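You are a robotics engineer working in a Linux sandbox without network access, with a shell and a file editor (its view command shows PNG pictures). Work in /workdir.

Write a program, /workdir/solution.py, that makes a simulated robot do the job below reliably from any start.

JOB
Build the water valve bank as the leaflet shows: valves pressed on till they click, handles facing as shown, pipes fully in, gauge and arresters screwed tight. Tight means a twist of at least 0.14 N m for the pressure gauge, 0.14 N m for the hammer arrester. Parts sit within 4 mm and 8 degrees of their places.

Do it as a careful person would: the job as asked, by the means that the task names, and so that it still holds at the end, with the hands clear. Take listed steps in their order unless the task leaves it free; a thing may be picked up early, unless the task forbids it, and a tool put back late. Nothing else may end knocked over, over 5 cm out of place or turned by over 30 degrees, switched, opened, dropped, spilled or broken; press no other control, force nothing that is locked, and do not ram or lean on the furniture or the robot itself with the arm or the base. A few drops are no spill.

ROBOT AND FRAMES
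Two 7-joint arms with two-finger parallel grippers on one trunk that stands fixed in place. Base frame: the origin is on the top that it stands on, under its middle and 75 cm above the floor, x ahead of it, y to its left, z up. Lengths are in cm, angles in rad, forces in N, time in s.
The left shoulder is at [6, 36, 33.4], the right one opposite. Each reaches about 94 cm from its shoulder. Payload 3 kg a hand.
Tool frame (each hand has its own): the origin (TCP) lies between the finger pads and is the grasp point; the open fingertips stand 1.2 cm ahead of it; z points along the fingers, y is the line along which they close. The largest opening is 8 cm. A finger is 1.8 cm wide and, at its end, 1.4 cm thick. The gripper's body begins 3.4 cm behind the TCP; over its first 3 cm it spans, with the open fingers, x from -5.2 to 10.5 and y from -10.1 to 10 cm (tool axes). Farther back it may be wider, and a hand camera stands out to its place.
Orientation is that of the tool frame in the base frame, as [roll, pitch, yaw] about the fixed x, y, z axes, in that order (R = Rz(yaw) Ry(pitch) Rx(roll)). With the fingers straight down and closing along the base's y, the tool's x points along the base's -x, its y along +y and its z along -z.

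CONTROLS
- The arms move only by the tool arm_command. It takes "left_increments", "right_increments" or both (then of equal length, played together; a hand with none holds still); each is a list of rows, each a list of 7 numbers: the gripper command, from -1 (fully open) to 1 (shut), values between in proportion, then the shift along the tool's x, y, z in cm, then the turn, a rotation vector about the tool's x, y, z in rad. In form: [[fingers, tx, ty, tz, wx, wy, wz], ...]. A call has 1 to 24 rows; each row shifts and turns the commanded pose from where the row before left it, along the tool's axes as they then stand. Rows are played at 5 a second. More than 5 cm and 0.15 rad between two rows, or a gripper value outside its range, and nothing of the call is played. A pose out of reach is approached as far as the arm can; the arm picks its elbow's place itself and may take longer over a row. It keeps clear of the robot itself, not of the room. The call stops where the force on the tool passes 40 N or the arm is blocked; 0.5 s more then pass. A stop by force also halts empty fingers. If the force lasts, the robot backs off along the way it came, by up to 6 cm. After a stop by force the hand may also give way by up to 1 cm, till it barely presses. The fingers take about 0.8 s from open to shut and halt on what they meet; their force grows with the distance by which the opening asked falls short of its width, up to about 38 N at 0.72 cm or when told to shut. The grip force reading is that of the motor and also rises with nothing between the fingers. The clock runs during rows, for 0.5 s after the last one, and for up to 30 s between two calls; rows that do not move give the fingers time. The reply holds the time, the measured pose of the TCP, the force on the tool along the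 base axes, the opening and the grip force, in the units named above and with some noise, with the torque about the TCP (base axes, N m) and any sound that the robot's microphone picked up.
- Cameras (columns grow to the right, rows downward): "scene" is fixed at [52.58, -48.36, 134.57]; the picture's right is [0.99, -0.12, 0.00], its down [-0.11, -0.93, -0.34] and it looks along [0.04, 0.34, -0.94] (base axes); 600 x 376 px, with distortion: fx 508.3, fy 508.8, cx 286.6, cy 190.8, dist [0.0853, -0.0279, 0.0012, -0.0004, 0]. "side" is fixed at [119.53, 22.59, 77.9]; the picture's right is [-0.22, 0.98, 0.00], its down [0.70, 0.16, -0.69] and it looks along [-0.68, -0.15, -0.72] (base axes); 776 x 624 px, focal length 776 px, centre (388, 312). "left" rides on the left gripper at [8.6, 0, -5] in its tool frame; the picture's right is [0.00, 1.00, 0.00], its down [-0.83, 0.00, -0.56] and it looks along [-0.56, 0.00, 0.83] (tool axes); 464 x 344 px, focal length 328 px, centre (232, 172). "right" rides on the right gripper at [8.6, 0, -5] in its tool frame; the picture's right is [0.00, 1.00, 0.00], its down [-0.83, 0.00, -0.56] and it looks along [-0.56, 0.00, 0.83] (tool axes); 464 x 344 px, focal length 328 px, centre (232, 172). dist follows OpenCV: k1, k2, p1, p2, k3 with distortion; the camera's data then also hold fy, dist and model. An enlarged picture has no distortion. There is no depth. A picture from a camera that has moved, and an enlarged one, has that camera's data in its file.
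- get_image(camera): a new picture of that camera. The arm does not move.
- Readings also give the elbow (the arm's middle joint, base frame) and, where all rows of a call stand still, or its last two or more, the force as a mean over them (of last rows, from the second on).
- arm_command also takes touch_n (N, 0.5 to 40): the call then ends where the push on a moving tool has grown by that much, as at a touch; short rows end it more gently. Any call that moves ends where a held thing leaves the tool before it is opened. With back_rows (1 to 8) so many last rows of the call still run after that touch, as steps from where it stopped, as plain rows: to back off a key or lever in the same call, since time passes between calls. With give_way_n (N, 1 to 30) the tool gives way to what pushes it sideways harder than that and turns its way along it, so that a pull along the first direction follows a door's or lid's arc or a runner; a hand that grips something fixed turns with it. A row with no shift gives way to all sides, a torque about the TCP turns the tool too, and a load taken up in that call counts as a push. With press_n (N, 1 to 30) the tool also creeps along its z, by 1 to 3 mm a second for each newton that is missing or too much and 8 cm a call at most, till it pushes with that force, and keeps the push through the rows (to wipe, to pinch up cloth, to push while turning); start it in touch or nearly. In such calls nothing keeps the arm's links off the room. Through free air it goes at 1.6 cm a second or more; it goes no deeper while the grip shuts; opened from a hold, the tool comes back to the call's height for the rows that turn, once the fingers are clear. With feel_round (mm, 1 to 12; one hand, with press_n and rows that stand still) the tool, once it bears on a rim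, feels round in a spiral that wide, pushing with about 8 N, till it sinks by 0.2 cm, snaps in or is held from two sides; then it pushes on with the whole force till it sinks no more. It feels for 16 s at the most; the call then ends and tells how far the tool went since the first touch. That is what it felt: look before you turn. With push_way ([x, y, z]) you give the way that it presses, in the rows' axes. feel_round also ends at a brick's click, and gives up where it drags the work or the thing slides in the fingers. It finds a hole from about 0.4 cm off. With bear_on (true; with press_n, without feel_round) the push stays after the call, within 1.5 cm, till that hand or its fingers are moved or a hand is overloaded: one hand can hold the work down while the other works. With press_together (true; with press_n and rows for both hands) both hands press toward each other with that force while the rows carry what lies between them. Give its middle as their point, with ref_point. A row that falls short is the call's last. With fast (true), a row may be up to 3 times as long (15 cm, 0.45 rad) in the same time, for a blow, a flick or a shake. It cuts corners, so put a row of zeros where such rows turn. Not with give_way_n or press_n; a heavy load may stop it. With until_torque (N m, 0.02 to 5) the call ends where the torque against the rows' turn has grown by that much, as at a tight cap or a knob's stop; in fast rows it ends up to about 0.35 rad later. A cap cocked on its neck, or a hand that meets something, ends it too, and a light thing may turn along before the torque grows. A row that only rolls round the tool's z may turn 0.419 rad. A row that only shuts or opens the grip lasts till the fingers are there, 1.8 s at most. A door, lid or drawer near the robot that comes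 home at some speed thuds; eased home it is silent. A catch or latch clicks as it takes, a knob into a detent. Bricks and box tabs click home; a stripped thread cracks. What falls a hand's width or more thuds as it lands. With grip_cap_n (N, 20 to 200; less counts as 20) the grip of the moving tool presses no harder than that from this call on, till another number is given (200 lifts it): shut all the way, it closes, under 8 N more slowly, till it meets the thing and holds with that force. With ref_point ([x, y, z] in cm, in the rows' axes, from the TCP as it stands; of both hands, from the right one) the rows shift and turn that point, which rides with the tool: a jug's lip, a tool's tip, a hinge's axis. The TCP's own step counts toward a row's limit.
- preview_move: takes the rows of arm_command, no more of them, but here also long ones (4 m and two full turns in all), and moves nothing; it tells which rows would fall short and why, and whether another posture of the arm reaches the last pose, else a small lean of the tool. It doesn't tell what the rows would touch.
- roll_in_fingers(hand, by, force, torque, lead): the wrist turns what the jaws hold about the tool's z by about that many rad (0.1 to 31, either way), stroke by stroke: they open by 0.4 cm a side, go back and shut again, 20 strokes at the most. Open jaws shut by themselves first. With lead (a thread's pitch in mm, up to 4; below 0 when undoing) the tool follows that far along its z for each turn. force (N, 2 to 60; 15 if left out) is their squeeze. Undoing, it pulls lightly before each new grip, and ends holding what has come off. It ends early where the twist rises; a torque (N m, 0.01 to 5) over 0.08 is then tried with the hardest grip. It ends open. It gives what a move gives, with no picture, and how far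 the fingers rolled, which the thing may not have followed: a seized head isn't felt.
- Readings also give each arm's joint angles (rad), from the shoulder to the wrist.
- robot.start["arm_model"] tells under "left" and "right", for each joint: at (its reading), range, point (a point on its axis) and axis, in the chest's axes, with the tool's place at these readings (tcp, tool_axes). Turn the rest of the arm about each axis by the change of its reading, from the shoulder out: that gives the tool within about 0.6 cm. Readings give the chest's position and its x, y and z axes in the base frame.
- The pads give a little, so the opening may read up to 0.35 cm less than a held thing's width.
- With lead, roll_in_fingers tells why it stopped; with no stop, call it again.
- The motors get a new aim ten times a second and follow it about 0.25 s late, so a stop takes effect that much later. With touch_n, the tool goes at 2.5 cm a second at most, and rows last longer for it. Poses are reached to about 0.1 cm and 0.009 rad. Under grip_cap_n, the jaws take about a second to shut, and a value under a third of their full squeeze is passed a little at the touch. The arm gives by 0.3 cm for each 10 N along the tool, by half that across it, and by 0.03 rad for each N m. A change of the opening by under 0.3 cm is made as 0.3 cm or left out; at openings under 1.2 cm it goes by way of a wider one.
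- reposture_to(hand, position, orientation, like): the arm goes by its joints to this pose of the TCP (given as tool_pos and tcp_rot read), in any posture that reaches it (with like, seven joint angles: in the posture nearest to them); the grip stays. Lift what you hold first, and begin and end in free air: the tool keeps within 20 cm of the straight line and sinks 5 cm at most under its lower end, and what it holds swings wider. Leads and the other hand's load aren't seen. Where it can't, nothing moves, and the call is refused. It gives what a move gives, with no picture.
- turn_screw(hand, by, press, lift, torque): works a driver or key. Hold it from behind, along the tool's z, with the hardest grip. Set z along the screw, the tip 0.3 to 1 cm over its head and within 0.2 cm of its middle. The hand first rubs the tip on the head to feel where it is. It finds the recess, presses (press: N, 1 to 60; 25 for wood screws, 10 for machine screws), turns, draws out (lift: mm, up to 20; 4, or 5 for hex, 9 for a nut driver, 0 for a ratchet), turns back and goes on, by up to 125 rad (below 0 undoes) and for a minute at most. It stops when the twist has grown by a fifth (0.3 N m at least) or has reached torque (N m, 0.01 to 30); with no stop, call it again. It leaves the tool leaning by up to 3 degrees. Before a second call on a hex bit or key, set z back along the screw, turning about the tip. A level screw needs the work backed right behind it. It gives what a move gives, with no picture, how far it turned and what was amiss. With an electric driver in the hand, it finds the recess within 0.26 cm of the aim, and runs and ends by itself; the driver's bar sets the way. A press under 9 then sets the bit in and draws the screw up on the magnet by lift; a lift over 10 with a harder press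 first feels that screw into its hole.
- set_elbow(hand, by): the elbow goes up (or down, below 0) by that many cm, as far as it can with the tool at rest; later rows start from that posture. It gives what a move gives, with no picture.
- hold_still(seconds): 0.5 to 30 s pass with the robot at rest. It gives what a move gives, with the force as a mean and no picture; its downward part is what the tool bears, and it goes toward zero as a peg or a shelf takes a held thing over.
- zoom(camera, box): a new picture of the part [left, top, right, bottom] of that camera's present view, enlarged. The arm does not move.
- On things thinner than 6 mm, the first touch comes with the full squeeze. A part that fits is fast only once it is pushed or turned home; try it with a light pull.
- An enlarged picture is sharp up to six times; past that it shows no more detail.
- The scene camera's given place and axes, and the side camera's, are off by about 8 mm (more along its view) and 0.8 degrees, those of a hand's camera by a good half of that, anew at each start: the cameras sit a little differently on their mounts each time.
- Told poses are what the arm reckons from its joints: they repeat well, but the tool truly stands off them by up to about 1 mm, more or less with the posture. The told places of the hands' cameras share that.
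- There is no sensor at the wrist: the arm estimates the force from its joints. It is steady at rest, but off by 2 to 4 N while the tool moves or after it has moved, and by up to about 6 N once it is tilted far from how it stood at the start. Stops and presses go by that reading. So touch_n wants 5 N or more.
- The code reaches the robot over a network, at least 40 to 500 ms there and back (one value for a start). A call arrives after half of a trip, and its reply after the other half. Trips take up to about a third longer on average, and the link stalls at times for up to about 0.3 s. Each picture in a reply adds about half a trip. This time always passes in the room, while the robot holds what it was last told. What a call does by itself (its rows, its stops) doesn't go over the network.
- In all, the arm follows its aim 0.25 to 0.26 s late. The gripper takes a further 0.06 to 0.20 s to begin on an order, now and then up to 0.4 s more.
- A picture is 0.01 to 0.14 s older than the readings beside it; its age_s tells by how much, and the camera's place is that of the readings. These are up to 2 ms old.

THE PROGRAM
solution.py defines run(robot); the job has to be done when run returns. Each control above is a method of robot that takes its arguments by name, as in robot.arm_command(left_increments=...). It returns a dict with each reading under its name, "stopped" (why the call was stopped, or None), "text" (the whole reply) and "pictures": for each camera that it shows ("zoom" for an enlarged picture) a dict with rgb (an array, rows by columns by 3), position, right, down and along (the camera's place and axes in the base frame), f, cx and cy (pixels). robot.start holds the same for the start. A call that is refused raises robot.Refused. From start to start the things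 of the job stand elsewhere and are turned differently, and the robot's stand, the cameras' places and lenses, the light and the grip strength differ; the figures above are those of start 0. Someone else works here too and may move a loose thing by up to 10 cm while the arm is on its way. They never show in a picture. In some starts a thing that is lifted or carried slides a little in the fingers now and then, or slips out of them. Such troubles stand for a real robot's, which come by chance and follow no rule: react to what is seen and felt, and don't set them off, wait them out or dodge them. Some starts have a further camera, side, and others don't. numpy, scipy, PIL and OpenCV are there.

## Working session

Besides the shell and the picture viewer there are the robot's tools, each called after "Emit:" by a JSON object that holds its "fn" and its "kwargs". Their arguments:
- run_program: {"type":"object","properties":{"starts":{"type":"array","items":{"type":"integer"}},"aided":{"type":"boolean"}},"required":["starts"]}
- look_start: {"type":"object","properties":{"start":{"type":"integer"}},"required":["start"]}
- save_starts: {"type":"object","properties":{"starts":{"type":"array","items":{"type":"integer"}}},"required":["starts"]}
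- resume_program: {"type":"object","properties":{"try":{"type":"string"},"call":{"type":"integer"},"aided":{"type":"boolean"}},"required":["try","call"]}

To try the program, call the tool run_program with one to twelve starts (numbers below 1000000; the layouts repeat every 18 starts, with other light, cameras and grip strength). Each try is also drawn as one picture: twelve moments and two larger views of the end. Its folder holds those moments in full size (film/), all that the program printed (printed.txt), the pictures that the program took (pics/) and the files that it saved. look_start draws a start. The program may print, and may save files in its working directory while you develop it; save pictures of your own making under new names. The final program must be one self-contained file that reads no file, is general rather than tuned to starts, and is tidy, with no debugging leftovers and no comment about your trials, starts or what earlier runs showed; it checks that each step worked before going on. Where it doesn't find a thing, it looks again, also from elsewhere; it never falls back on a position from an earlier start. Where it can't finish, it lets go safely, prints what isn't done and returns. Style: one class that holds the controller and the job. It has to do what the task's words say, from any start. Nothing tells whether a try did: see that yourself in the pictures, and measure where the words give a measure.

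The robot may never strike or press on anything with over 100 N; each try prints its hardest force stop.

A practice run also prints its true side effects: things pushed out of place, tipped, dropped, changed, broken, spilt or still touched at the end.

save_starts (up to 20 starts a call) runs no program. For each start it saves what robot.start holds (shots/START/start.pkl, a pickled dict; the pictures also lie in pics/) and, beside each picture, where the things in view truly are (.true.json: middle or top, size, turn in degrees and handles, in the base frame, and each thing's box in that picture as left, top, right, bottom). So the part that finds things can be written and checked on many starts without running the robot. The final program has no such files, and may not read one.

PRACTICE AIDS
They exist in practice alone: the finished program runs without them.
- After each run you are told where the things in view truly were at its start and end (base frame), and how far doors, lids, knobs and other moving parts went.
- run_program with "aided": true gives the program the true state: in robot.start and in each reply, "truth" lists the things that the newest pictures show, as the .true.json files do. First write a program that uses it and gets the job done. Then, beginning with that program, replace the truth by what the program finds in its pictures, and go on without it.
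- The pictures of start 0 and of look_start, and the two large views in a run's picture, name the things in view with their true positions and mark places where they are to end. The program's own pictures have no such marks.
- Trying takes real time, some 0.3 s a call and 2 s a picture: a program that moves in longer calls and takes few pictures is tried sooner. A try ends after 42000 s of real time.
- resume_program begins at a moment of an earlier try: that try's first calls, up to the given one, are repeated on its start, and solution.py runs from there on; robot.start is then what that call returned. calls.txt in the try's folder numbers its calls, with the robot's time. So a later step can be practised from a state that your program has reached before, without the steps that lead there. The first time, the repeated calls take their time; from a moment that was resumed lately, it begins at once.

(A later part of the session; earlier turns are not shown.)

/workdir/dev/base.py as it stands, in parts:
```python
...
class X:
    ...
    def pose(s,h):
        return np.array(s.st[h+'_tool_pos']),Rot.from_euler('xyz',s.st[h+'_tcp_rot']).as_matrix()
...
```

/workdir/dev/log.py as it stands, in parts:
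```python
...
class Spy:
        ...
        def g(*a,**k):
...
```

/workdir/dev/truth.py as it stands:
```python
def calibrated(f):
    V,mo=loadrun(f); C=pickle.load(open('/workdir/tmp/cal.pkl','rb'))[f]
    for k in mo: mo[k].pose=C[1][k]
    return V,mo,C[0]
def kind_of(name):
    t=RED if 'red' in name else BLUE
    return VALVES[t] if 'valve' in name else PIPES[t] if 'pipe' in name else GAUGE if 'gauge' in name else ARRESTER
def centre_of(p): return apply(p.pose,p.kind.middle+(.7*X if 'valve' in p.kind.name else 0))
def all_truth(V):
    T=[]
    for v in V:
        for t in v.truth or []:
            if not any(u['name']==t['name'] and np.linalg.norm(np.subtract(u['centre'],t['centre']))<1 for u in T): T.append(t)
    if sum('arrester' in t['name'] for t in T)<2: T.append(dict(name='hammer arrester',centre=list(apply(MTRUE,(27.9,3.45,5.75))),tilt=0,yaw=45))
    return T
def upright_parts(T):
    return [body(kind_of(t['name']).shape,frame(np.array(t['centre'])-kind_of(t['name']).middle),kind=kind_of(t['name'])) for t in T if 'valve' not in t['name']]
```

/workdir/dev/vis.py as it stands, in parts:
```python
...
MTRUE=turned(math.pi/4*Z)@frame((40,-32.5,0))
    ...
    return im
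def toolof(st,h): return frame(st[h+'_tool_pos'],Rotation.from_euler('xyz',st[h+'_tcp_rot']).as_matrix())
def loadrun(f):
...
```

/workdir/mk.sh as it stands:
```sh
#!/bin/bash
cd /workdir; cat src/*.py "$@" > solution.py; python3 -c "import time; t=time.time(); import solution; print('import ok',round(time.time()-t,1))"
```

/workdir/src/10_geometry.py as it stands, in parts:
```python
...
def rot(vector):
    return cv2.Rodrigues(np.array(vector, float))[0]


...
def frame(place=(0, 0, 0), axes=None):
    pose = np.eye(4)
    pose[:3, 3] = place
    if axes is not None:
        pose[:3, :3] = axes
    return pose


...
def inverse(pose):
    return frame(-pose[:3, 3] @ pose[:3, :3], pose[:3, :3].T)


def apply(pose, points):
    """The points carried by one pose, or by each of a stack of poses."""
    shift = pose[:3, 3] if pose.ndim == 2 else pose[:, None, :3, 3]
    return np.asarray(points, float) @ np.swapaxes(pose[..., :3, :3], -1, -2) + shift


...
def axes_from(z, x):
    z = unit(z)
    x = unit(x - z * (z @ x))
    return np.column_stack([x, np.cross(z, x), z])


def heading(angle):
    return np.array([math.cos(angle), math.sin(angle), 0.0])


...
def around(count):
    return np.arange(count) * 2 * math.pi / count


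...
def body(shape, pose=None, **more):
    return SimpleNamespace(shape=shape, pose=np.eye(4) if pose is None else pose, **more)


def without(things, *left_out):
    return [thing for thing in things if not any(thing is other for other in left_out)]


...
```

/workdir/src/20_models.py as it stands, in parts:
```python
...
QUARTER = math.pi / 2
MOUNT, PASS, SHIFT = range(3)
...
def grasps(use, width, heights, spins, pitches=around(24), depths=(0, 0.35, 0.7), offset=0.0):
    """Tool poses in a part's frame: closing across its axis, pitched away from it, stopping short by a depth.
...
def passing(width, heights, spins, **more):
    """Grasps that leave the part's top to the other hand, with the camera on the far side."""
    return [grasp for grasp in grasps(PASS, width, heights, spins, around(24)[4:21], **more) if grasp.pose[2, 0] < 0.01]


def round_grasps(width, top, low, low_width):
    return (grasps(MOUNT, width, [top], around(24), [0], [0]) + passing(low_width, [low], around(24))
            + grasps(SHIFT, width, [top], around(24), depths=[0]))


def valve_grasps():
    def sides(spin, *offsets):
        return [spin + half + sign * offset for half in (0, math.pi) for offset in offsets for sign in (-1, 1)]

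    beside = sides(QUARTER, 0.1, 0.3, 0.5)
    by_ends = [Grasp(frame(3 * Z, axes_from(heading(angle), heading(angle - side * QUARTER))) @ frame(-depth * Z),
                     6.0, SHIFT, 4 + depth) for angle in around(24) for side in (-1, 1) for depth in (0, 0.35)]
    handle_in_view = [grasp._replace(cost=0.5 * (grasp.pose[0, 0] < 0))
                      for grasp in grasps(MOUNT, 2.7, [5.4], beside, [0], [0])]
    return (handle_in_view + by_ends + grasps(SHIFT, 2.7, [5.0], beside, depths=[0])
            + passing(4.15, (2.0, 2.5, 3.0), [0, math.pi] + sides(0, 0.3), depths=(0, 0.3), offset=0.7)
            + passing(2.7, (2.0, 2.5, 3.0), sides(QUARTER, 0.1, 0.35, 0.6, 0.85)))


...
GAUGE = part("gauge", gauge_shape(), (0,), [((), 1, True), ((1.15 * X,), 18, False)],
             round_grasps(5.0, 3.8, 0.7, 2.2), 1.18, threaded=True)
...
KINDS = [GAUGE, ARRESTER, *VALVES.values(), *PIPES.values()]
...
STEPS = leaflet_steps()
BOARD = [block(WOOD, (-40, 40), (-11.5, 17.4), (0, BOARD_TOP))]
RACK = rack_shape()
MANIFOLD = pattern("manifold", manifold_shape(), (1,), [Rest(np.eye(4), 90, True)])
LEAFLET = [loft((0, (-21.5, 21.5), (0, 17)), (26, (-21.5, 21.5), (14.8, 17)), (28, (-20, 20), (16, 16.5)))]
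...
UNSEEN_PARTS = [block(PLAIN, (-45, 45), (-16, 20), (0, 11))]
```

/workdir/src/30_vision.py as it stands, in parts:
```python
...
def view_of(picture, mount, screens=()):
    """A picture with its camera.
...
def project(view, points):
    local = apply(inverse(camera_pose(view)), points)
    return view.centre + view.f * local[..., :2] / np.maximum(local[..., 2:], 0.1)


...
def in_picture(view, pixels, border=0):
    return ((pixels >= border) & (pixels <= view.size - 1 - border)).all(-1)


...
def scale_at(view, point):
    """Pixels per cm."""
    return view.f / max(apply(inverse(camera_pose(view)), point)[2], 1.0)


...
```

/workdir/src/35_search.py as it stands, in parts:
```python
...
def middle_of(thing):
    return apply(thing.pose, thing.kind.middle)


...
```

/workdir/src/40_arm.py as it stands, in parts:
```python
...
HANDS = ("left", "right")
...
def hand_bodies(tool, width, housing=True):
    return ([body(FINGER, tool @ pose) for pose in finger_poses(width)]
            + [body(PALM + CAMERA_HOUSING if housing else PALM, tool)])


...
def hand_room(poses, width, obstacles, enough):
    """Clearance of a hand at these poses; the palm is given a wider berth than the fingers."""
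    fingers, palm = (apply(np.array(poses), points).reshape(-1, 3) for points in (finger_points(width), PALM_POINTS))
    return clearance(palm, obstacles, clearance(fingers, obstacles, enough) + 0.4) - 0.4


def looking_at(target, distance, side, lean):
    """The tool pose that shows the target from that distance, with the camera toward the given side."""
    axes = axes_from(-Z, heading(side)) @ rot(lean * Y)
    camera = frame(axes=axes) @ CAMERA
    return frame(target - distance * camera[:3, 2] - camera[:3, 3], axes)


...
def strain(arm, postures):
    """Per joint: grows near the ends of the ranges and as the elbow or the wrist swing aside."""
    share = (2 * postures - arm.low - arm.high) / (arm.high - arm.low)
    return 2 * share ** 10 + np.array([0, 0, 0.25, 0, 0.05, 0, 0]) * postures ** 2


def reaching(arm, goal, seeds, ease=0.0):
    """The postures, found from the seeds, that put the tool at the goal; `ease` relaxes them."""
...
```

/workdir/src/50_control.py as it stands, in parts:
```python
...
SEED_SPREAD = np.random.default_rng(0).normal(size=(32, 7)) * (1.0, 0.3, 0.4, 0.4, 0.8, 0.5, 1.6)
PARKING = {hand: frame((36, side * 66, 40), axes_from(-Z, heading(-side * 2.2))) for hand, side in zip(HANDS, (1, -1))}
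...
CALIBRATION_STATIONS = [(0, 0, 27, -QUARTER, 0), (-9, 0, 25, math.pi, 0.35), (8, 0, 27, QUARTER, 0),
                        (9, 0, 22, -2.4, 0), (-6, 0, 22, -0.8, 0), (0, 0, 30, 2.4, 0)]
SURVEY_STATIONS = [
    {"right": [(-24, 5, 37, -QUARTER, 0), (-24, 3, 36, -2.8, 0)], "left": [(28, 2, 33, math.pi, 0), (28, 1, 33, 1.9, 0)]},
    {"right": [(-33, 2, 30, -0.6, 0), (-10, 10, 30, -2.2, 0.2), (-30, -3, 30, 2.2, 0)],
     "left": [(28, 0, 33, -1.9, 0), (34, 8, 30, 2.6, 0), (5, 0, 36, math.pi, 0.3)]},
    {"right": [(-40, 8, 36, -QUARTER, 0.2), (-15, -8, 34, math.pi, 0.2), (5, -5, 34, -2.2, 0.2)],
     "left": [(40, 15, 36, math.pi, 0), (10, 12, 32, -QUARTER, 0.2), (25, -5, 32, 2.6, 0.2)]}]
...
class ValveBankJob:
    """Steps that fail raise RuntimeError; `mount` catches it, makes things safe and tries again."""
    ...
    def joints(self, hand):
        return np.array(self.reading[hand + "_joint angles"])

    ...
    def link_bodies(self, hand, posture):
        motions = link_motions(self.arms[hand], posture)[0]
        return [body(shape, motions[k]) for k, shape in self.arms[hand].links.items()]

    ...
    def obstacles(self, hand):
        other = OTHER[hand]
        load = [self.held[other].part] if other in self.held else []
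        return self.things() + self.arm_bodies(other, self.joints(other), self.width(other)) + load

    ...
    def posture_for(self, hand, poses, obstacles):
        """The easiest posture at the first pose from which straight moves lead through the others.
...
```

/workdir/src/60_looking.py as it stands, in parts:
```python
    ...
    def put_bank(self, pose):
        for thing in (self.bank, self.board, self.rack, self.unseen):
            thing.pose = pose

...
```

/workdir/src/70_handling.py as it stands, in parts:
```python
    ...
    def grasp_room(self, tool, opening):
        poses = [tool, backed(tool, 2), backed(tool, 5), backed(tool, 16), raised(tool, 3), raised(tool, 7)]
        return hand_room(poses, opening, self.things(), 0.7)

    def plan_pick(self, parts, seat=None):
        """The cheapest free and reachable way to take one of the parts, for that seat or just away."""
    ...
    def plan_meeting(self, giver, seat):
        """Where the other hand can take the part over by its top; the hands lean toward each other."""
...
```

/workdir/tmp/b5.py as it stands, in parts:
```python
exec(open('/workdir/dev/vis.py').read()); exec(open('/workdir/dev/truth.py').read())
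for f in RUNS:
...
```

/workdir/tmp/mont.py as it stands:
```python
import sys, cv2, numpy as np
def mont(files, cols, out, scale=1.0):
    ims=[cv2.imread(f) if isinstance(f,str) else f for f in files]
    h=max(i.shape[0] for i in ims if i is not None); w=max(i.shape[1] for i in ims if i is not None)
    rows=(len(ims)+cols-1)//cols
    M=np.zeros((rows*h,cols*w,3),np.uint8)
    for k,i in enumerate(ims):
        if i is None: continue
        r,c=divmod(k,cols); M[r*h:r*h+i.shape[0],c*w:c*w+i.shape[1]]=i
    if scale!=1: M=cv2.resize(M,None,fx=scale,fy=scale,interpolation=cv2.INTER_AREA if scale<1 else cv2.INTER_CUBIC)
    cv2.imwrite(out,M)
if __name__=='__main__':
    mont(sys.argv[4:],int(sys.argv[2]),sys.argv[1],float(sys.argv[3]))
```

```bash
cd /workdir && cat > dev/off.py <<'E'
exec(open('/workdir/dev/vis.py').read()); exec(open('/workdir/dev/truth.py').read())
import json
def stub(n):
    st=pickle.load(open(f'/workdir/shots/{n}/start.pkl','rb')); j=ValveBankJob(SimpleNamespace(start=st))
    j.bank.shape,j.board.shape,j.rack.shape=MANIFOLD.shape,BOARD,RACK; j.put_bank(MTRUE); j.unseen.shape=[]
    j.leaflet.shape,j.leaflet.pose=LEAFLET,MTRUE@frame((-3,23.4,0))
    T=all_truth([SimpleNamespace(truth=(lambda d: d if isinstance(d,list) else d.get('things',d))(json.load(open(f)))) for f in glob.glob(f'/workdir/shots/{n}/pics/*.true.json')])
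    for t in T:
        if not any(w in t['name'] for w in('valve','pipe','gauge','arrester')): continue
        k=kind_of(t['name']); R=rot(math.radians(t['yaw'])*Z)
        if t['tilt']>20: R=R@rot((.3 if t['centre'][2]>1.5 else 0)*Y)@rot(QUARTER*X)
        c=np.array(t['centre'],float)
        if t['tilt']>20 and abs(t['tilt']-90)>3: c[2]=2.1
        j.loose.append(body(k.shape,frame(c-R@(k.middle+.7*X*k.handle),R),kind=k))
    for h in HANDS:
        q=j.posture_for(h,[PARKING[h]],[])[0]; j.reading[h+'_joint angles']=q; j.reading[h+'_tool_pos']=PARKING[h][:3,3]; j.reading[h+'_tcp_rot']=Rotation.from_matrix(PARKING[h][:3,:3]).as_euler('xyz')
    return j
E
cat > tmp/c1.py <<'E'
exec(open('/workdir/dev/off.py').read())
j=stub(4); j.unseen.shape=UNSEEN_PARTS
def ok(h,s):
    p=MTRUE@looking_at((s[0],s[1],3),*s[2:]); r=hand_room([p],8,j.obstacles(h),3); q=j.posture_for(h,[p],j.obstacles(h)); return round(float(r),1),q and round(float(q[1]),2)
for h in HANDS: print(h,[ok(h,s) for s in CALIBRATION_STATIONS])
for b in SURVEY_STATIONS: print({h:[ok(h,s) for s in o] for h,o in b.items()})
for n in eval(sys.argv[1]):
    j=stub(n); print('layout',n,len(j.loose)); out=[]
    for seat in STEPS:
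        t=time.time(); W=[p for p in j.loose if p.kind is seat.kind]
        if W:
            p=j.plan_pick(W,seat); t1=time.time(); s=f'{seat.kind.name[0]}{seat.kind.name.split()[-1][0]}:'
            if p is None: s+='NONE'+str([apply(inverse(MTRUE),middle_of(w))[:2].round() for w in W])
            else:
                s+=f'{p.hand[0]}{p.grasp.use} w{p.grasp.width} c{p.cost:.1f} {t1-t:.1f}s'; j.loose=without(j.loose,p.part)
                if p.grasp.use==PASS:
                    j.held[p.hand]=SimpleNamespace(part=p.part,grip=inverse(p.grasp.pose),width=p.grasp.width); m=j.plan_meeting(p.hand,seat); j.held={}
                    s+=' M'+(f'{m.cost:.1f}/{m.grasp.cost} z{m.offer[2,3]:.0f} {time.time()-t1:.1f}s' if m else 'NONE')
            out.append(s)
        j.mounted.append(body(seat.kind.shape,MTRUE@seat.pose,kind=seat.kind,seat=seat))
    print('  ',' | '.join(out),flush=True)
E
export OMP_NUM_THREADS=1; time python3 tmp/c1.py "(4,10,17)"
```

```text
Traceback (most recent call last):
  File "/workdir/tmp/c1.py", line 1, in <module>
    exec(open('/workdir/dev/off.py').read())
    ~~~~^^^^^^^^^^^^^^^^^^^^^^^^^^^^^^^^^^^^
  File "<string>", line 1, in <module>
  File "<string>", line 4, in <module>
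  File "/workdir/src/60_looking.py", line 4
    def look(self, camera, box=None):
IndentationError: unexpected indent

real	0m1.075s
user	0m1.007s
sys	0m0.044s
```

```bash
cd /workdir && sed -i "s|^for f in sorted(glob.glob('/workdir/src/\*.py')): exec.*|open('/workdir/tmp/all_src.py','w').write(_src:=''.join(open(f).read() for f in sorted(glob.glob('/workdir/src/*.py')))); exec(compile(_src,'/workdir/tmp/all_src.py','exec'))|" dev/vis.py && head -5 dev/vis.py && export OMP_NUM_THREADS=1; time timeout 550 python3 tmp/c1.py "(4,10,17)"
```

```text
import sys,pickle,glob,time
sys.path.insert(0,'/workdir/tmp')
from mont import mont
open('/workdir/tmp/all_src.py','w').write(_src:=''.join(open(f).read() for f in sorted(glob.glob('/workdir/src/*.py')))); exec(compile(_src,'/workdir/tmp/all_src.py','exec'))
np.set_printoptions(precision=3,suppress=True,linewidth=170)
left [(3.0, 0.49), (3.0, 0.05), (3.0, 0.0), (3.0, 1.38), (3.0, 0.01), (3.0, 0.01)]
right [(3.0, 0.0), (3.0, 0.0), (3.0, 0.28), (3.0, 0.0), (3.0, 0.01), (3.0, 0.01)]
{'right': [(3.0, 0.09), (3.0, 1.13)], 'left': [(3.0, 0.03), (3.0, 0.0)]}
{'right': [(3.0, 0.42), (3.0, 0.0), (3.0, None)], 'left': [(3.0, 1.74), (3.0, 0.0), (3.0, 0.04)]}
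{'right': [(1.4, None), (3.0, 0.01), (3.0, 0.0)], 'left': [(3.0, 0.01), (3.0, 0.69), (3.0, 0.0)]}
layout 4 17
   gg:l0 w5.0 c0.0 0.4s | aa:l0 w2.4 c0.0 0.4s | aa:l0 w2.4 c0.0 0.4s | rv:l0 w2.7 c0.1 0.2s | rv:r1 w4.15 c2.5 0.3s M0.6/0.0 z15 2.2s | rv:l2 w6.0 c4.6 3.5s | bv:l1 w4.15 c2.4 0.3s M0.5/0.0 z20 1.9s | bv:l1 w4.15 c2.6 0.7s M0.3/0.0 z20 1.3s | bv:l1 w4.15 c2.5 0.3s M0.3/0.0 z20 1.3s | bv:l1 w4.15 c2.9 0.3s M0.2/0.0 z20 0.9s | rp:l0 w1.5 c0.0 0.5s | rp:l0 w1.5 c0.0 0.4s | rp:l0 w1.5 c0.0 0.4s | bp:l0 w1.5 c0.0 0.5s | bp:l0 w1.5 c0.0 0.5s | bp:l0 w1.5 c0.0 0.4s | bp:l0 w1.5 c0.0 0.4s
layout 10 17
   gg:l0 w5.0 c0.0 0.4s | aa:l0 w2.4 c0.0 0.4s | aa:l0 w2.4 c0.0 0.4s | rv:l1 w4.15 c2.6 0.4s M0.0/0.0 z11 0.5s | rv:l1 w4.15 c2.7 0.3s M0.3/0.0 z20 1.1s | rv:NONE[array([-21.,  -2.])] | bv:l1 w4.15 c2.3 0.4s M0.2/0.0 z20 1.2s | bv:l1 w4.15 c2.5 0.4s M0.3/0.0 z20 1.2s | bv:r1 w4.15 c2.6 0.3s M0.3/0.0 z11 0.8s | bv:NONE[array([-39., -11.])] | rp:l0 w1.5 c0.0 0.6s | rp:l0 w1.5 c0.0 0.4s | rp:l0 w1.5 c0.0 0.5s | bp:l0 w1.5 c0.0 0.6s | bp:l0 w1.5 c0.0 0.5s | bp:l0 w1.5 c0.0 0.5s | bp:l0 w1.5 c0.0 0.4s
layout 17 17
   gg:NONE[array([43., -8.])] | aa:l0 w2.4 c0.0 0.5s | aa:l0 w2.4 c0.0 0.5s | rv:l1 w4.15 c3.2 2.1s MNONE | rv:l2 w6.0 c4.8 8.5s | rv:r2 w6.0 c5.2 4.7s | bv:l1 w4.15 c2.3 0.4s M0.2/0.0 z20 1.4s | bv:l1 w4.15 c2.6 0.4s M0.3/0.0 z20 1.3s | bv:l1 w4.15 c2.6 0.3s M0.3/0.0 z20 1.3s | bv:l1 w4.15 c3.7 1.2s M0.0/0.0 z20 2.0s | rp:l0 w1.5 c0.0 0.6s | rp:l0 w1.5 c0.0 0.5s | rp:l0 w1.5 c0.0 0.5s | bp:l0 w1.5 c0.0 0.6s | bp:l0 w1.5 c0.0 0.5s | bp:l0 w1.5 c0.0 0.5s | bp:l0 w1.5 c0.0 0.5s
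real	1m16.486s
user	1m15.657s
sys	0m0.099s
```

```bash
cd /workdir && cat > tmp/c2.py <<'E'
exec(open('/workdir/dev/off.py').read())
j=stub(17); g=next(p for p in j.loose if p.kind is GAUGE); print(g.pose[:3,3],apply(inverse(MTRUE),g.pose[:3,3])); arm=j.arms['left']; print(arm.low,arm.high)
for lean in (0,.05,.1,.15,.2,.26):
  for roll in (0,):
    row=[]
    for a in around(24):
        tool=frame(g.pose[:3,3]+3.8*Z,rot(-lean*Y)@axes_from(-Z,heading(a)))
        q=reaching(arm,tool,(arm.low+arm.high)/2+SEED_SPREAD,.6); c=strain(arm,q).sum(1).min() if len(q) else 9
        row.append(f'{j.grasp_room(tool,6):.1f}/{c:.1f}')
    print(lean,' '.join(row))
E
export OMP_NUM_THREADS=1; python3 tmp/c2.py; python3 - <<'E'
import cv2
im=cv2.imread('/workdir/shots/17/pics/000_scene.png'); print(im.shape)
E
ls shots/17/pics shots/10/pics
```

```text
[87.6 29.8  0. ] [43.014 -8.371  0.   ]
[-2.862 -1.728 -2.862  0.105 -2.862 -0.576 -3.648] [2.862 1.728 2.862 3.037 2.862 3.124 2.077]
0 -0.1/9.0 0.2/9.0 0.1/9.0 0.3/9.0 0.5/9.0 -0.5/9.0 -1.0/9.0 -0.9/9.0 -1.1/9.0 -0.7/9.0 -0.9/9.0 0.4/9.0 -0.1/9.0 -0.3/9.0 -0.3/9.0 -1.0/9.0 -0.0/9.0 -0.0/9.0 -1.0/9.0 -0.9/9.0 -1.0/9.0 -0.7/9.0 -0.9/9.0 0.5/9.0
0.05 -0.4/9.0 -0.1/9.0 -0.1/9.0 -0.1/9.0 0.3/9.0 -0.5/9.0 -0.9/9.0 -1.0/9.0 -0.9/9.0 -0.9/9.0 -0.9/9.0 0.3/9.0 -0.3/9.0 -0.5/9.0 -0.4/9.0 -1.0/9.0 -0.4/9.0 -0.3/9.0 -0.9/9.0 -1.0/9.0 -0.9/9.0 -0.9/9.0 -0.9/9.0 0.5/9.0
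0.1 -0.7/0.4 -0.4/0.3 -0.3/0.2 -0.3/0.2 0.2/0.2 -0.4/0.2 -0.8/0.2 -1.0/0.2 -0.7/0.2 -1.1/0.2 -0.8/0.2 0.3/0.2 -0.6/0.2 -0.7/0.2 -0.6/0.2 -0.9/0.2 -0.7/0.3 -0.6/0.3 -0.9/0.6 -1.0/1.2 -0.6/5.1 -1.0/9.0 -0.8/1.7 0.4/0.8
0.15 -0.8/0.3 -0.7/0.2 -0.6/0.1 -0.6/0.1 -0.0/0.1 -0.7/0.1 -1.1/0.1 -0.9/0.1 -1.0/0.1 -1.1/0.1 -0.8/0.1 0.0/0.1 -0.9/0.1 -0.8/0.1 -0.7/0.1 -0.7/0.1 -0.8/0.1 -0.8/0.2 -1.1/0.4 -0.9/1.0 -0.7/3.8 -1.0/4.9 -0.8/1.4 0.0/0.6
0.2 -0.8/0.2 -1.0/0.1 -0.9/0.1 -0.7/0.1 -0.3/0.1 -0.8/0.1 -1.0/0.1 -0.9/0.1 -1.0/0.1 -1.0/0.1 -1.0/0.1 -0.3/0.1 -0.6/0.1 -0.7/0.1 -0.8/0.1 -0.6/0.1 -1.0/0.1 -0.9/0.2 -1.0/0.4 -0.9/1.0 -1.0/3.3 -1.0/4.2 -1.0/1.3 -0.3/0.5
0.26 -0.8/0.2 -0.9/0.1 -0.6/0.1 -1.1/0.0 -0.4/0.0 -0.7/0.0 -1.1/0.0 -0.9/0.0 -0.9/0.0 -1.0/0.0 -0.8/0.0 -0.7/0.0 -1.0/0.0 -0.6/0.0 -0.9/0.0 -0.8/0.1 -1.1/0.1 -0.6/0.1 -1.1/0.3 -0.9/0.9 -0.9/3.0 -1.0/3.7 -0.8/1.1 -0.7/0.4
(376, 600, 3)
shots/10/pics:
000_left.json
000_left.png
000_left.true.json
000_right.json
000_right.png
000_right.true.json
000_scene.json
000_scene.png
000_scene.true.json
000_side.json
000_side.png
000_side.true.json

shots/17/pics:
000_left.json
000_left.png
000_left.true.json
000_right.json
000_right.png
000_right.true.json
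000_scene.json
000_scene.png
000_scene.true.json
000_side.json
000_side.png
000_side.true.json
```

```bash
cd /workdir && python3 - <<'E'
s=open('src/20_models.py').read()
a=s.index("def round_grasps"); b=s.index("def valve_grasps")
s=s[:a]+'''def round_grasps(width, top, low, low_width):
    return (grasps(MOUNT, width, [top], around(24), [0], (0, 0.5)) + passing(low_width, [low], around(24))
            + grasps(SHIFT, width, [top], around(24), [-0.17, -0.1, 0.1, 0.17, *around(24)], (0, 0.5)))


'''+s[b:]
open('src/20_models.py','w').write(s)
E
./mk.sh dev/log.py
```

```text
import ok 1.4
```

Emit:
{"fn": "run_program", "kwargs": {"starts": [4], "aided": true}}

```text
start 4: the program ran to its end; ended at 1644 s after 641 calls; force stops 0; side effects: none; picture: runs/013_start4/film.png
truly, at the start (base frame, cm): blue pipe middle [73.0, 15.4, 5.9], turned 45.0 degrees; blue pipe middle [80.0, 22.5, 5.9], turned 45.0 degrees; blue pipe middle [72.7, 22.8, 5.9], turned 45.0 degrees; blue pipe middle [76.5, 19.0, 5.9], turned 45.0 degrees; red pipe middle [69.2, 19.2, 5.9], turned 45.0 degrees; red pipe middle [76.2, 26.3, 5.9], turned 45.0 degrees; red pipe middle [81.5, 27.7, 5.9], turned 45.0 degrees; blue valve middle [30.1, -28.1, 2.2], turned 48.0 degrees; blue valve middle [34.0, 10.2, 2.0], turned -174.0 degrees; blue valve middle [13.5, -15.4, 1.7], turned -173.0 degrees; blue valve middle [20.9, -10.9, 2.0], turned 16.0 degrees; red valve middle [28.6, -17.5, 2.0], turned -106.0 degrees; red valve middle [27.1, 4.8, 2.0], turned -90.0 degrees; red valve middle [26.8, -7.1, 3.9], turned 39.0 degrees; pressure gauge middle [72.3, 37.5, 3.3], turned -56.0 degrees; hammer arrester middle [64.5, 23.5, 5.8], turned 45.0 degrees
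truly, at the end (base frame, cm): blue pipe middle [73.0, 15.4, 5.9], turned 45.0 degrees; blue pipe middle [80.0, 22.5, 5.9], turned 45.0 degrees; blue pipe middle [72.7, 22.8, 5.9], turned 45.0 degrees; blue pipe middle [76.5, 19.0, 5.9], turned 45.0 degrees; red pipe middle [69.2, 19.2, 5.9], turned 45.0 degrees; red pipe middle [76.2, 26.3, 5.9], turned 45.0 degrees; red pipe middle [81.5, 27.7, 5.9], turned 45.0 degrees; blue valve middle [30.1, -28.1, 2.2], turned 48.0 degrees; blue valve middle [34.0, 10.2, 2.0], turned -174.0 degrees; blue valve middle [13.5, -15.4, 1.7], turned -173.0 degrees; blue valve middle [20.9, -10.9, 2.0], turned 16.0 degrees; red valve middle [28.6, -17.5, 2.0], turned -106.0 degrees; red valve middle [27.1, 4.8, 2.0], turned -90.0 degrees; red valve middle [26.8, -7.1, 3.9], turned 39.0 degrees; pressure gauge middle [63.6, 33.1, 3.4], turned -68.0 degrees; hammer arrester middle [64.5, 23.5, 5.8], turned 45.0 degrees
9.0], 0.61)]
  plan None 0.0s
   !! 203 work/mount/fetch/survey/peer/travel the right arm cannot reach there fit 0.12
  survey 235 missing ['gauge'] [('bv', [-41.0, 11.0], 0.74), ('rv', [-26.0, 9.0], 0.61)]
  plan None 0.0s
  plan None 0.0s
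   !! 235 work/mount/fetch no gauge could be taken fit 0.34
gauge on the HOT bar: no gauge could be taken
   !! 261 work/mount/survey/peer/travel the right arm cannot reach there fit 0.28
  survey 293 missing ['gauge'] [('bv', [-41.0, 11.0], 0.74), ('rv', [-26.0, 9.0], 0.61)]
  plan None 0.0s
   !! 319 work/mount/fetch/survey/peer/travel the right arm cannot reach there fit 0.33
  survey 351 missing ['gauge'] [('bv', [-41.0, 11.0], 0.74), ('rv', [-26.0, 9.0], 0.62)]
  plan None 0.0s
  plan None 0.0s
   !! 351 work/mount/fetch no gauge could be taken fit 0.36
gauge on the HOT bar: no gauge could be taken
   !! 377 work/mount/survey/peer/travel the right arm cannot reach there fit 0.01
  survey 409 missing ['gauge'] [('rv', [-26.0, 9.0], 0.62)]
  plan None 0.0s
   !! 435 work/mount/fetch/survey/peer/travel the right arm cannot reach there fit 0.14
  survey 467 missing ['gauge'] [('rv', [-26.0, 9.0], 0.6)]
  plan None 0.0s
  plan None 0.0s
   !! 467 work/mount/fetch no gauge could be taken fit 0.33
gauge on the HOT bar: no gauge could be taken
   !! 493 work/mount/survey/peer/travel the right arm cannot reach there fit 0.36
  survey 525 missing ['gauge'] [('bv', [-41.0, 11.0], 0.75), ('rv', [-26.0, 9.0], 0.62)]
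  plan None 0.0s
   !! 551 work/mount/fetch/survey/peer/travel the right arm cannot reach there fit 0.42
  survey 583 missing ['gauge'] [('bv', [-41.0, 11.0], 0.74), ('rv', [-26.0, 9.0], 0.61)]
  plan None 0.0s
  plan None 0.0s
   !! 583 work/mount/fetch no gauge could be taken fit 0.33
gauge on the HOT bar: no gauge could be taken
   !! 609 work/mount/survey/peer/travel the right arm cannot reach there fit 0.16
  survey 641 missing ['gauge'] [('bv', [-41.0, 11.0], 0.74), ('rv', [-26.0, 9.0], 0.61)]
Not done: gauge on the HOT bar, arrester on the HOT bar, arrester on the COLD bar, red valve at port 1, red valve at port 2, red valve at port 3, blue valve at port 1, blue valve at port 2, blue valve at port 3, blue valve at port 4, red pipe at port 1, red pipe at port 2, red pipe at port 3, blue pipe at port 1, blue pipe at port 2, blue pipe at port 3, blue pipe at port 4
cpu {'travel': 34, 'align_fixed_cameras': 8, 'peer': 26, 'calibrate': 13, 'survey': 686, 'fetch': 330, 'mount': 657, 'work': 703} calls 641 t 1643.5
```

```bash
cd /workdir && head -14 runs/013_start4/printed.txt | cut -c1-330; cat >> dev/vis.py <<'E'
def loadjob(f):
    """views of a job log, as the job had them"""
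    L=pickle.load(open(f,'rb')); V=[]; st0=pickle.load(open('/workdir/shots/4/start.pkl','rb')); j=ValveBankJob(SimpleNamespace(start=st0))
    for e in L:
        sc=[j.stand,body(RACK,e['bank'])]
        for h in HANDS:
            sc+=hand_bodies(toolof(e['st'],h),e['st'][h+'_width'],h!=e['cam'])
            if h!=e['cam']: sc+=j.link_bodies(h,np.array(e['st'][h+'_joint angles']))
        v=view_of(e['pic'],body([],e['mounts'][e['cam']]),sc); v.__dict__.update({k:e[k] for k in e if k not in('pic','mounts')})
        v.fix=[body(MANIFOLD.shape,e['bank']),body(BOARD,e['bank']),body(LEAFLET,e['leaflet'])]; V.append(v)
    return V
def bgr(v): return np.clip(v.rgb,0,255).astype(np.uint8)[:,:,::-1].copy()
NAMED={k.name:k for k in KINDS}
E
cat > tmp/d1.py <<'E'
exec(open('/workdir/dev/vis.py').read())
V=loadjob('runs/013_start4/log.pkl')
S=[v for v in V if 'survey' in v.tag][:26]
for v in S: print(v.n,v.cam,v.tag,[t['centre'] for t in v.truth if 'gauge' in t['name']])
ims=[cv2.resize(bgr(v),(464,344)) for v in S[:10]]
L=[v for v in V if v.n>200 and v.cam=='left'][:2]; ims+=[bgr(v) for v in L]
mont(ims,4,'tmp/m.png')
E
python3 tmp/d1.py
```

```text
    . 1 t1.4 work arm_ l {} p[51.23, 39.32, 41.53] F[-0.6, -2.3, -0.5] T[0.39, -0.17, -0.23] w7.99 dq0.0 ["left joints allow a turn about the tool's z of: [3.665, -2.269]"]
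    . 3 t5.8 work arm_ r {} p[54.15, -14.94, 37.24] F[-0.5, 0.3, 0.4] T[-0.13, -0.22, 0.05] w7.99 dq0.0 ["right joints allow a turn about the tool's z of: [1.571, -4.014]"]
  bank [0.0, -0.09, -0.0] 0.0001 {'scene': np.True_, 'right': [0.5, -0.02, 0.27], 'left': [-0.61, 0.22, -0.51], 'side': np.True_} leaflet [-1.6, 23.3] True
  survey 54 missing [] [('rv', [-26.0, 9.0], 0.63)]
== gauge on the HOT bar call 54 t104.4 cpu 47
  plan ('left', 'gauge', [37.9, 7.8, 3.3], 'use', 0, 'w', 5.0, 6.6, 'lean', 0.01, 'cost', 0.02) 0.7s
    . 56 t139.8 pick arm_ l {} p[72.5, 37.64, 20.78] F[-0.9, -0.1, -0.1] T[0.12, -0.16, -0.16] w6.59 dq0.0 ["left joints allow a turn about the tool's z of: [2.443, -4.189]"]
  glance 57 True err[0.24, 0.07, 0.18] y-56.0 t0 loose 17 of 17
    . 58 t143.4 pick arm_ l {} p[72.52, 37.53, 11.9] F[-1.1, -2.1, 0.5] T[0.22, -0.12, -0.08] w6.59 dq0.0 ["left joints allow a turn about the tool's z of: [2.443, -4.189]"]
  glance 59 False err[9.14, 4.97, 0.08] y-65.0 t83 loose 16 of 17
    . 60 t146.1 pick arm_ l {} p[72.48, 37.46, 20.64] F[-2.6, -2.3, -1.8] T[0.25, -0.21, -0.05] w6.59 dq0.0 ["left joints allow a turn about the tool's z of: [2.443, -4.189]"]
  plan None 0.0s
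   !! 87 work/mount/fetch/survey/peer/travel the right arm cannot reach there fit 0.03
  survey 119 missing ['gauge'] [('bv', [-41.0, 11.0], 0.75), ('rv', [-26.0, 9.0], 0.61)]
39 scene survey [[72.3, 37.5, 3.3]]
40 scene survey [[72.3, 37.5, 3.3]]
41 scene survey [[72.3, 37.5, 3.3]]
42 side survey [[72.3, 37.5, 3.3]]
43 side survey [[72.3, 37.5, 3.3]]
44 side survey [[72.3, 37.5, 3.3]]
46 right survey/peer [[72.3, 37.5, 3.3]]
48 right survey/peer [[72.3, 37.5, 3.3]]
51 left survey/peer [[72.3, 37.5, 3.3]]
53 left survey/peer [[72.3, 37.5, 3.3]]
62 scene mount/fetch/survey [[63.6, 33.1, 3.4]]
63 scene mount/fetch/survey [[63.6, 33.1, 3.4]]
64 scene mount/fetch/survey [[63.6, 33.1, 3.4]]
65 side mount/fetch/survey [[63.6, 33.1, 3.4]]
66 side mount/fetch/survey [[63.6, 33.1, 3.4]]
67 side mount/fetch/survey [[63.6, 33.1, 3.4]]
69 right mount/fetch/survey/peer [[63.6, 33.1, 3.4]]
71 right mount/fetch/survey/peer [[63.6, 33.1, 3.4]]
74 left mount/fetch/survey/peer [[63.6, 33.1, 3.4]]
76 left mount/fetch/survey/peer [[63.6, 33.1, 3.4]]
78 scene mount/fetch/survey [[63.6, 33.1, 3.4]]
79 scene mount/fetch/survey [[63.6, 33.1, 3.4]]
80 scene mount/fetch/survey [[63.6, 33.1, 3.4]]
81 side mount/fetch/survey [[63.6, 33.1, 3.4]]
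82 side mount/fetch/survey [[63.6, 33.1, 3.4]]
83 side mount/fetch/survey [[63.6, 33.1, 3.4]]
```

View /workdir/tmp/m.png

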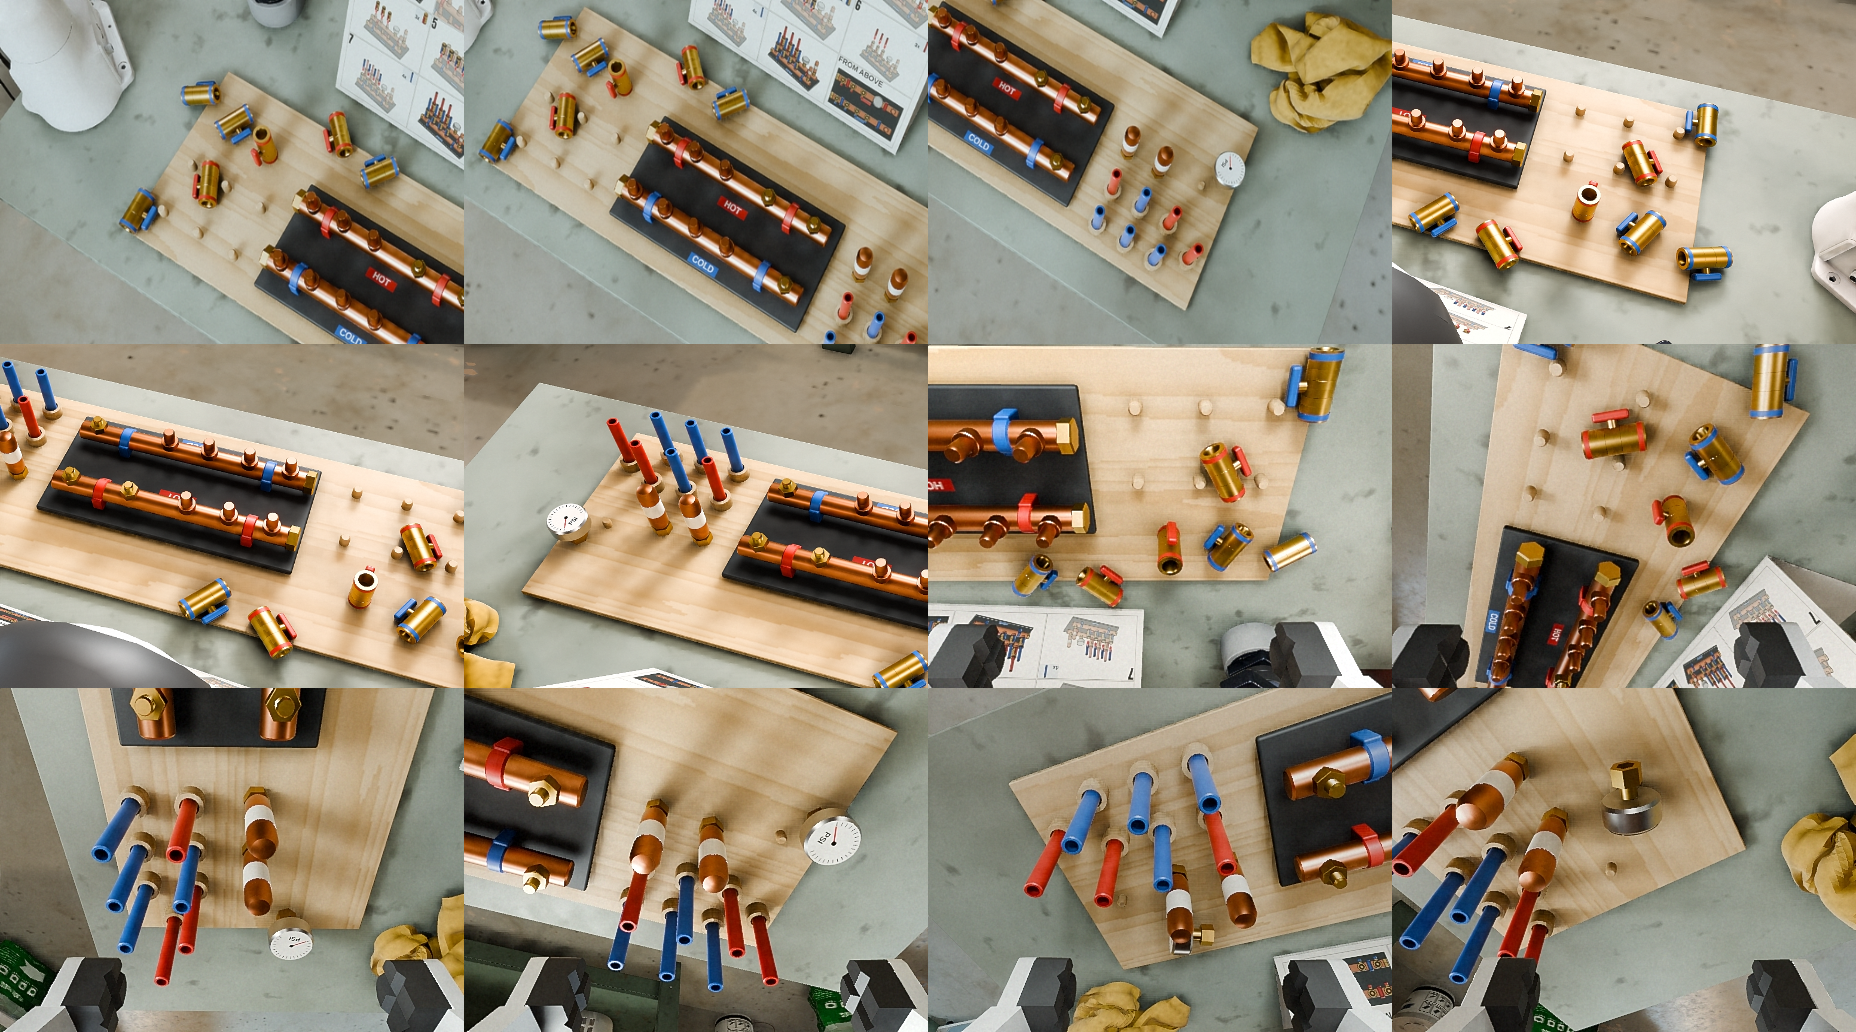

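```bash
cd /workdir && cat > tmp/d2.py <<'E'
exec(open('/workdir/dev/vis.py').read())
V=loadjob('runs/013_start4/log.pkl'); ims=[]
for v in V:
    t=[t for t in v.truth if 'gauge' in t['name']]
    if not t or not 52<v.n<120: continue
    c=np.array(t[0]['centre']); p=project(v,c); s=scale_at(v,c)
    if in_picture(v,p,15) and (v.cam=='left' or v.n<70):
        print(v.n,v.cam,round(s,1),t[0]); A=np.array([[30/s,0,150-p[0]*30/s],[0,30/s,150-p[1]*30/s]])
        ims.append(cv2.warpAffine(bgr(v),A,(300,300),flags=cv2.INTER_CUBIC))
mont(ims,6,'tmp/m.png')
E
python3 tmp/d2.py | cut -c1-200; sed -n 55,60p runs/013_start4/calls.txt | cut -c1-200
```

```text
53 left 10.6 {'name': 'pressure gauge', 'centre': [72.3, 37.5, 3.3], 'size': [5.0, 5.0, 4.8], 'yaw': -56.0, 'tilt': 0, 'foot_top_z': [0.9, 5.7]}
57 left 13.7 {'name': 'pressure gauge', 'centre': [72.3, 37.5, 3.3], 'size': [5.0, 5.0, 4.8], 'yaw': -56.0, 'tilt': 0, 'foot_top_z': [0.9, 5.7]}
59 left 17.2 {'name': 'pressure gauge', 'centre': [63.4, 32.6, 3.4], 'size': [5.0, 5.0, 4.8], 'yaw': -65.0, 'tilt': 83, 'foot_top_z': [-0.2, 6.9]}
64 scene 7.8 {'name': 'pressure gauge', 'centre': [63.6, 33.1, 3.4], 'size': [5.0, 5.0, 4.8], 'yaw': -68.0, 'tilt': 90, 'foot_top_z': [0.4, 6.3]}
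67 side 13.6 {'name': 'pressure gauge', 'centre': [63.6, 33.1, 3.4], 'size': [5.0, 5.0, 4.8], 'yaw': -68.0, 'tilt': 90, 'foot_top_z': [0.4, 6.3]}
74 left 9.9 {'name': 'pressure gauge', 'centre': [63.6, 33.1, 3.4], 'size': [5.0, 5.0, 4.8], 'yaw': -68.0, 'tilt': 90, 'foot_top_z': [0.4, 6.3]}
76 left 11.8 {'name': 'pressure gauge', 'centre': [63.6, 33.1, 3.4], 'size': [5.0, 5.0, 4.8], 'yaw': -68.0, 'tilt': 90, 'foot_top_z': [0.4, 6.3]}
92 left 8.4 {'name': 'pressure gauge', 'centre': [63.6, 33.1, 3.4], 'size': [5.0, 5.0, 4.8], 'yaw': -68.0, 'tilt': 90, 'foot_top_z': [0.4, 6.3]}
95 left 12.4 {'name': 'pressure gauge', 'centre': [63.6, 33.1, 3.4], 'size': [5.0, 5.0, 4.8], 'yaw': -68.0, 'tilt': 90, 'foot_top_z': [0.4, 6.3]}
112 left 11.1 {'name': 'pressure gauge', 'centre': [63.6, 33.1, 3.4], 'size': [5.0, 5.0, 4.8], 'yaw': -68.0, 'tilt': 90, 'foot_top_z': [0.4, 6.3]}
115 left 10.4 {'name': 'pressure gauge', 'centre': [63.6, 33.1, 3.4], 'size': [5.0, 5.0, 4.8], 'yaw': -68.0, 'tilt': 90, 'foot_top_z': [0.4, 6.3]}
118 left 11.0 {'name': 'pressure gauge', 'centre': [63.6, 33.1, 3.4], 'size': [5.0, 5.0, 4.8], 'yaw': -68.0, 'tilt': 90, 'foot_top_z': [0.4, 6.3]}
55 138.5 s reposture_to
56 139.8 s arm_command
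57 140.1 s get_image
58 143.4 s arm_command
59 143.8 s get_image
60 146.1 s arm_command
```

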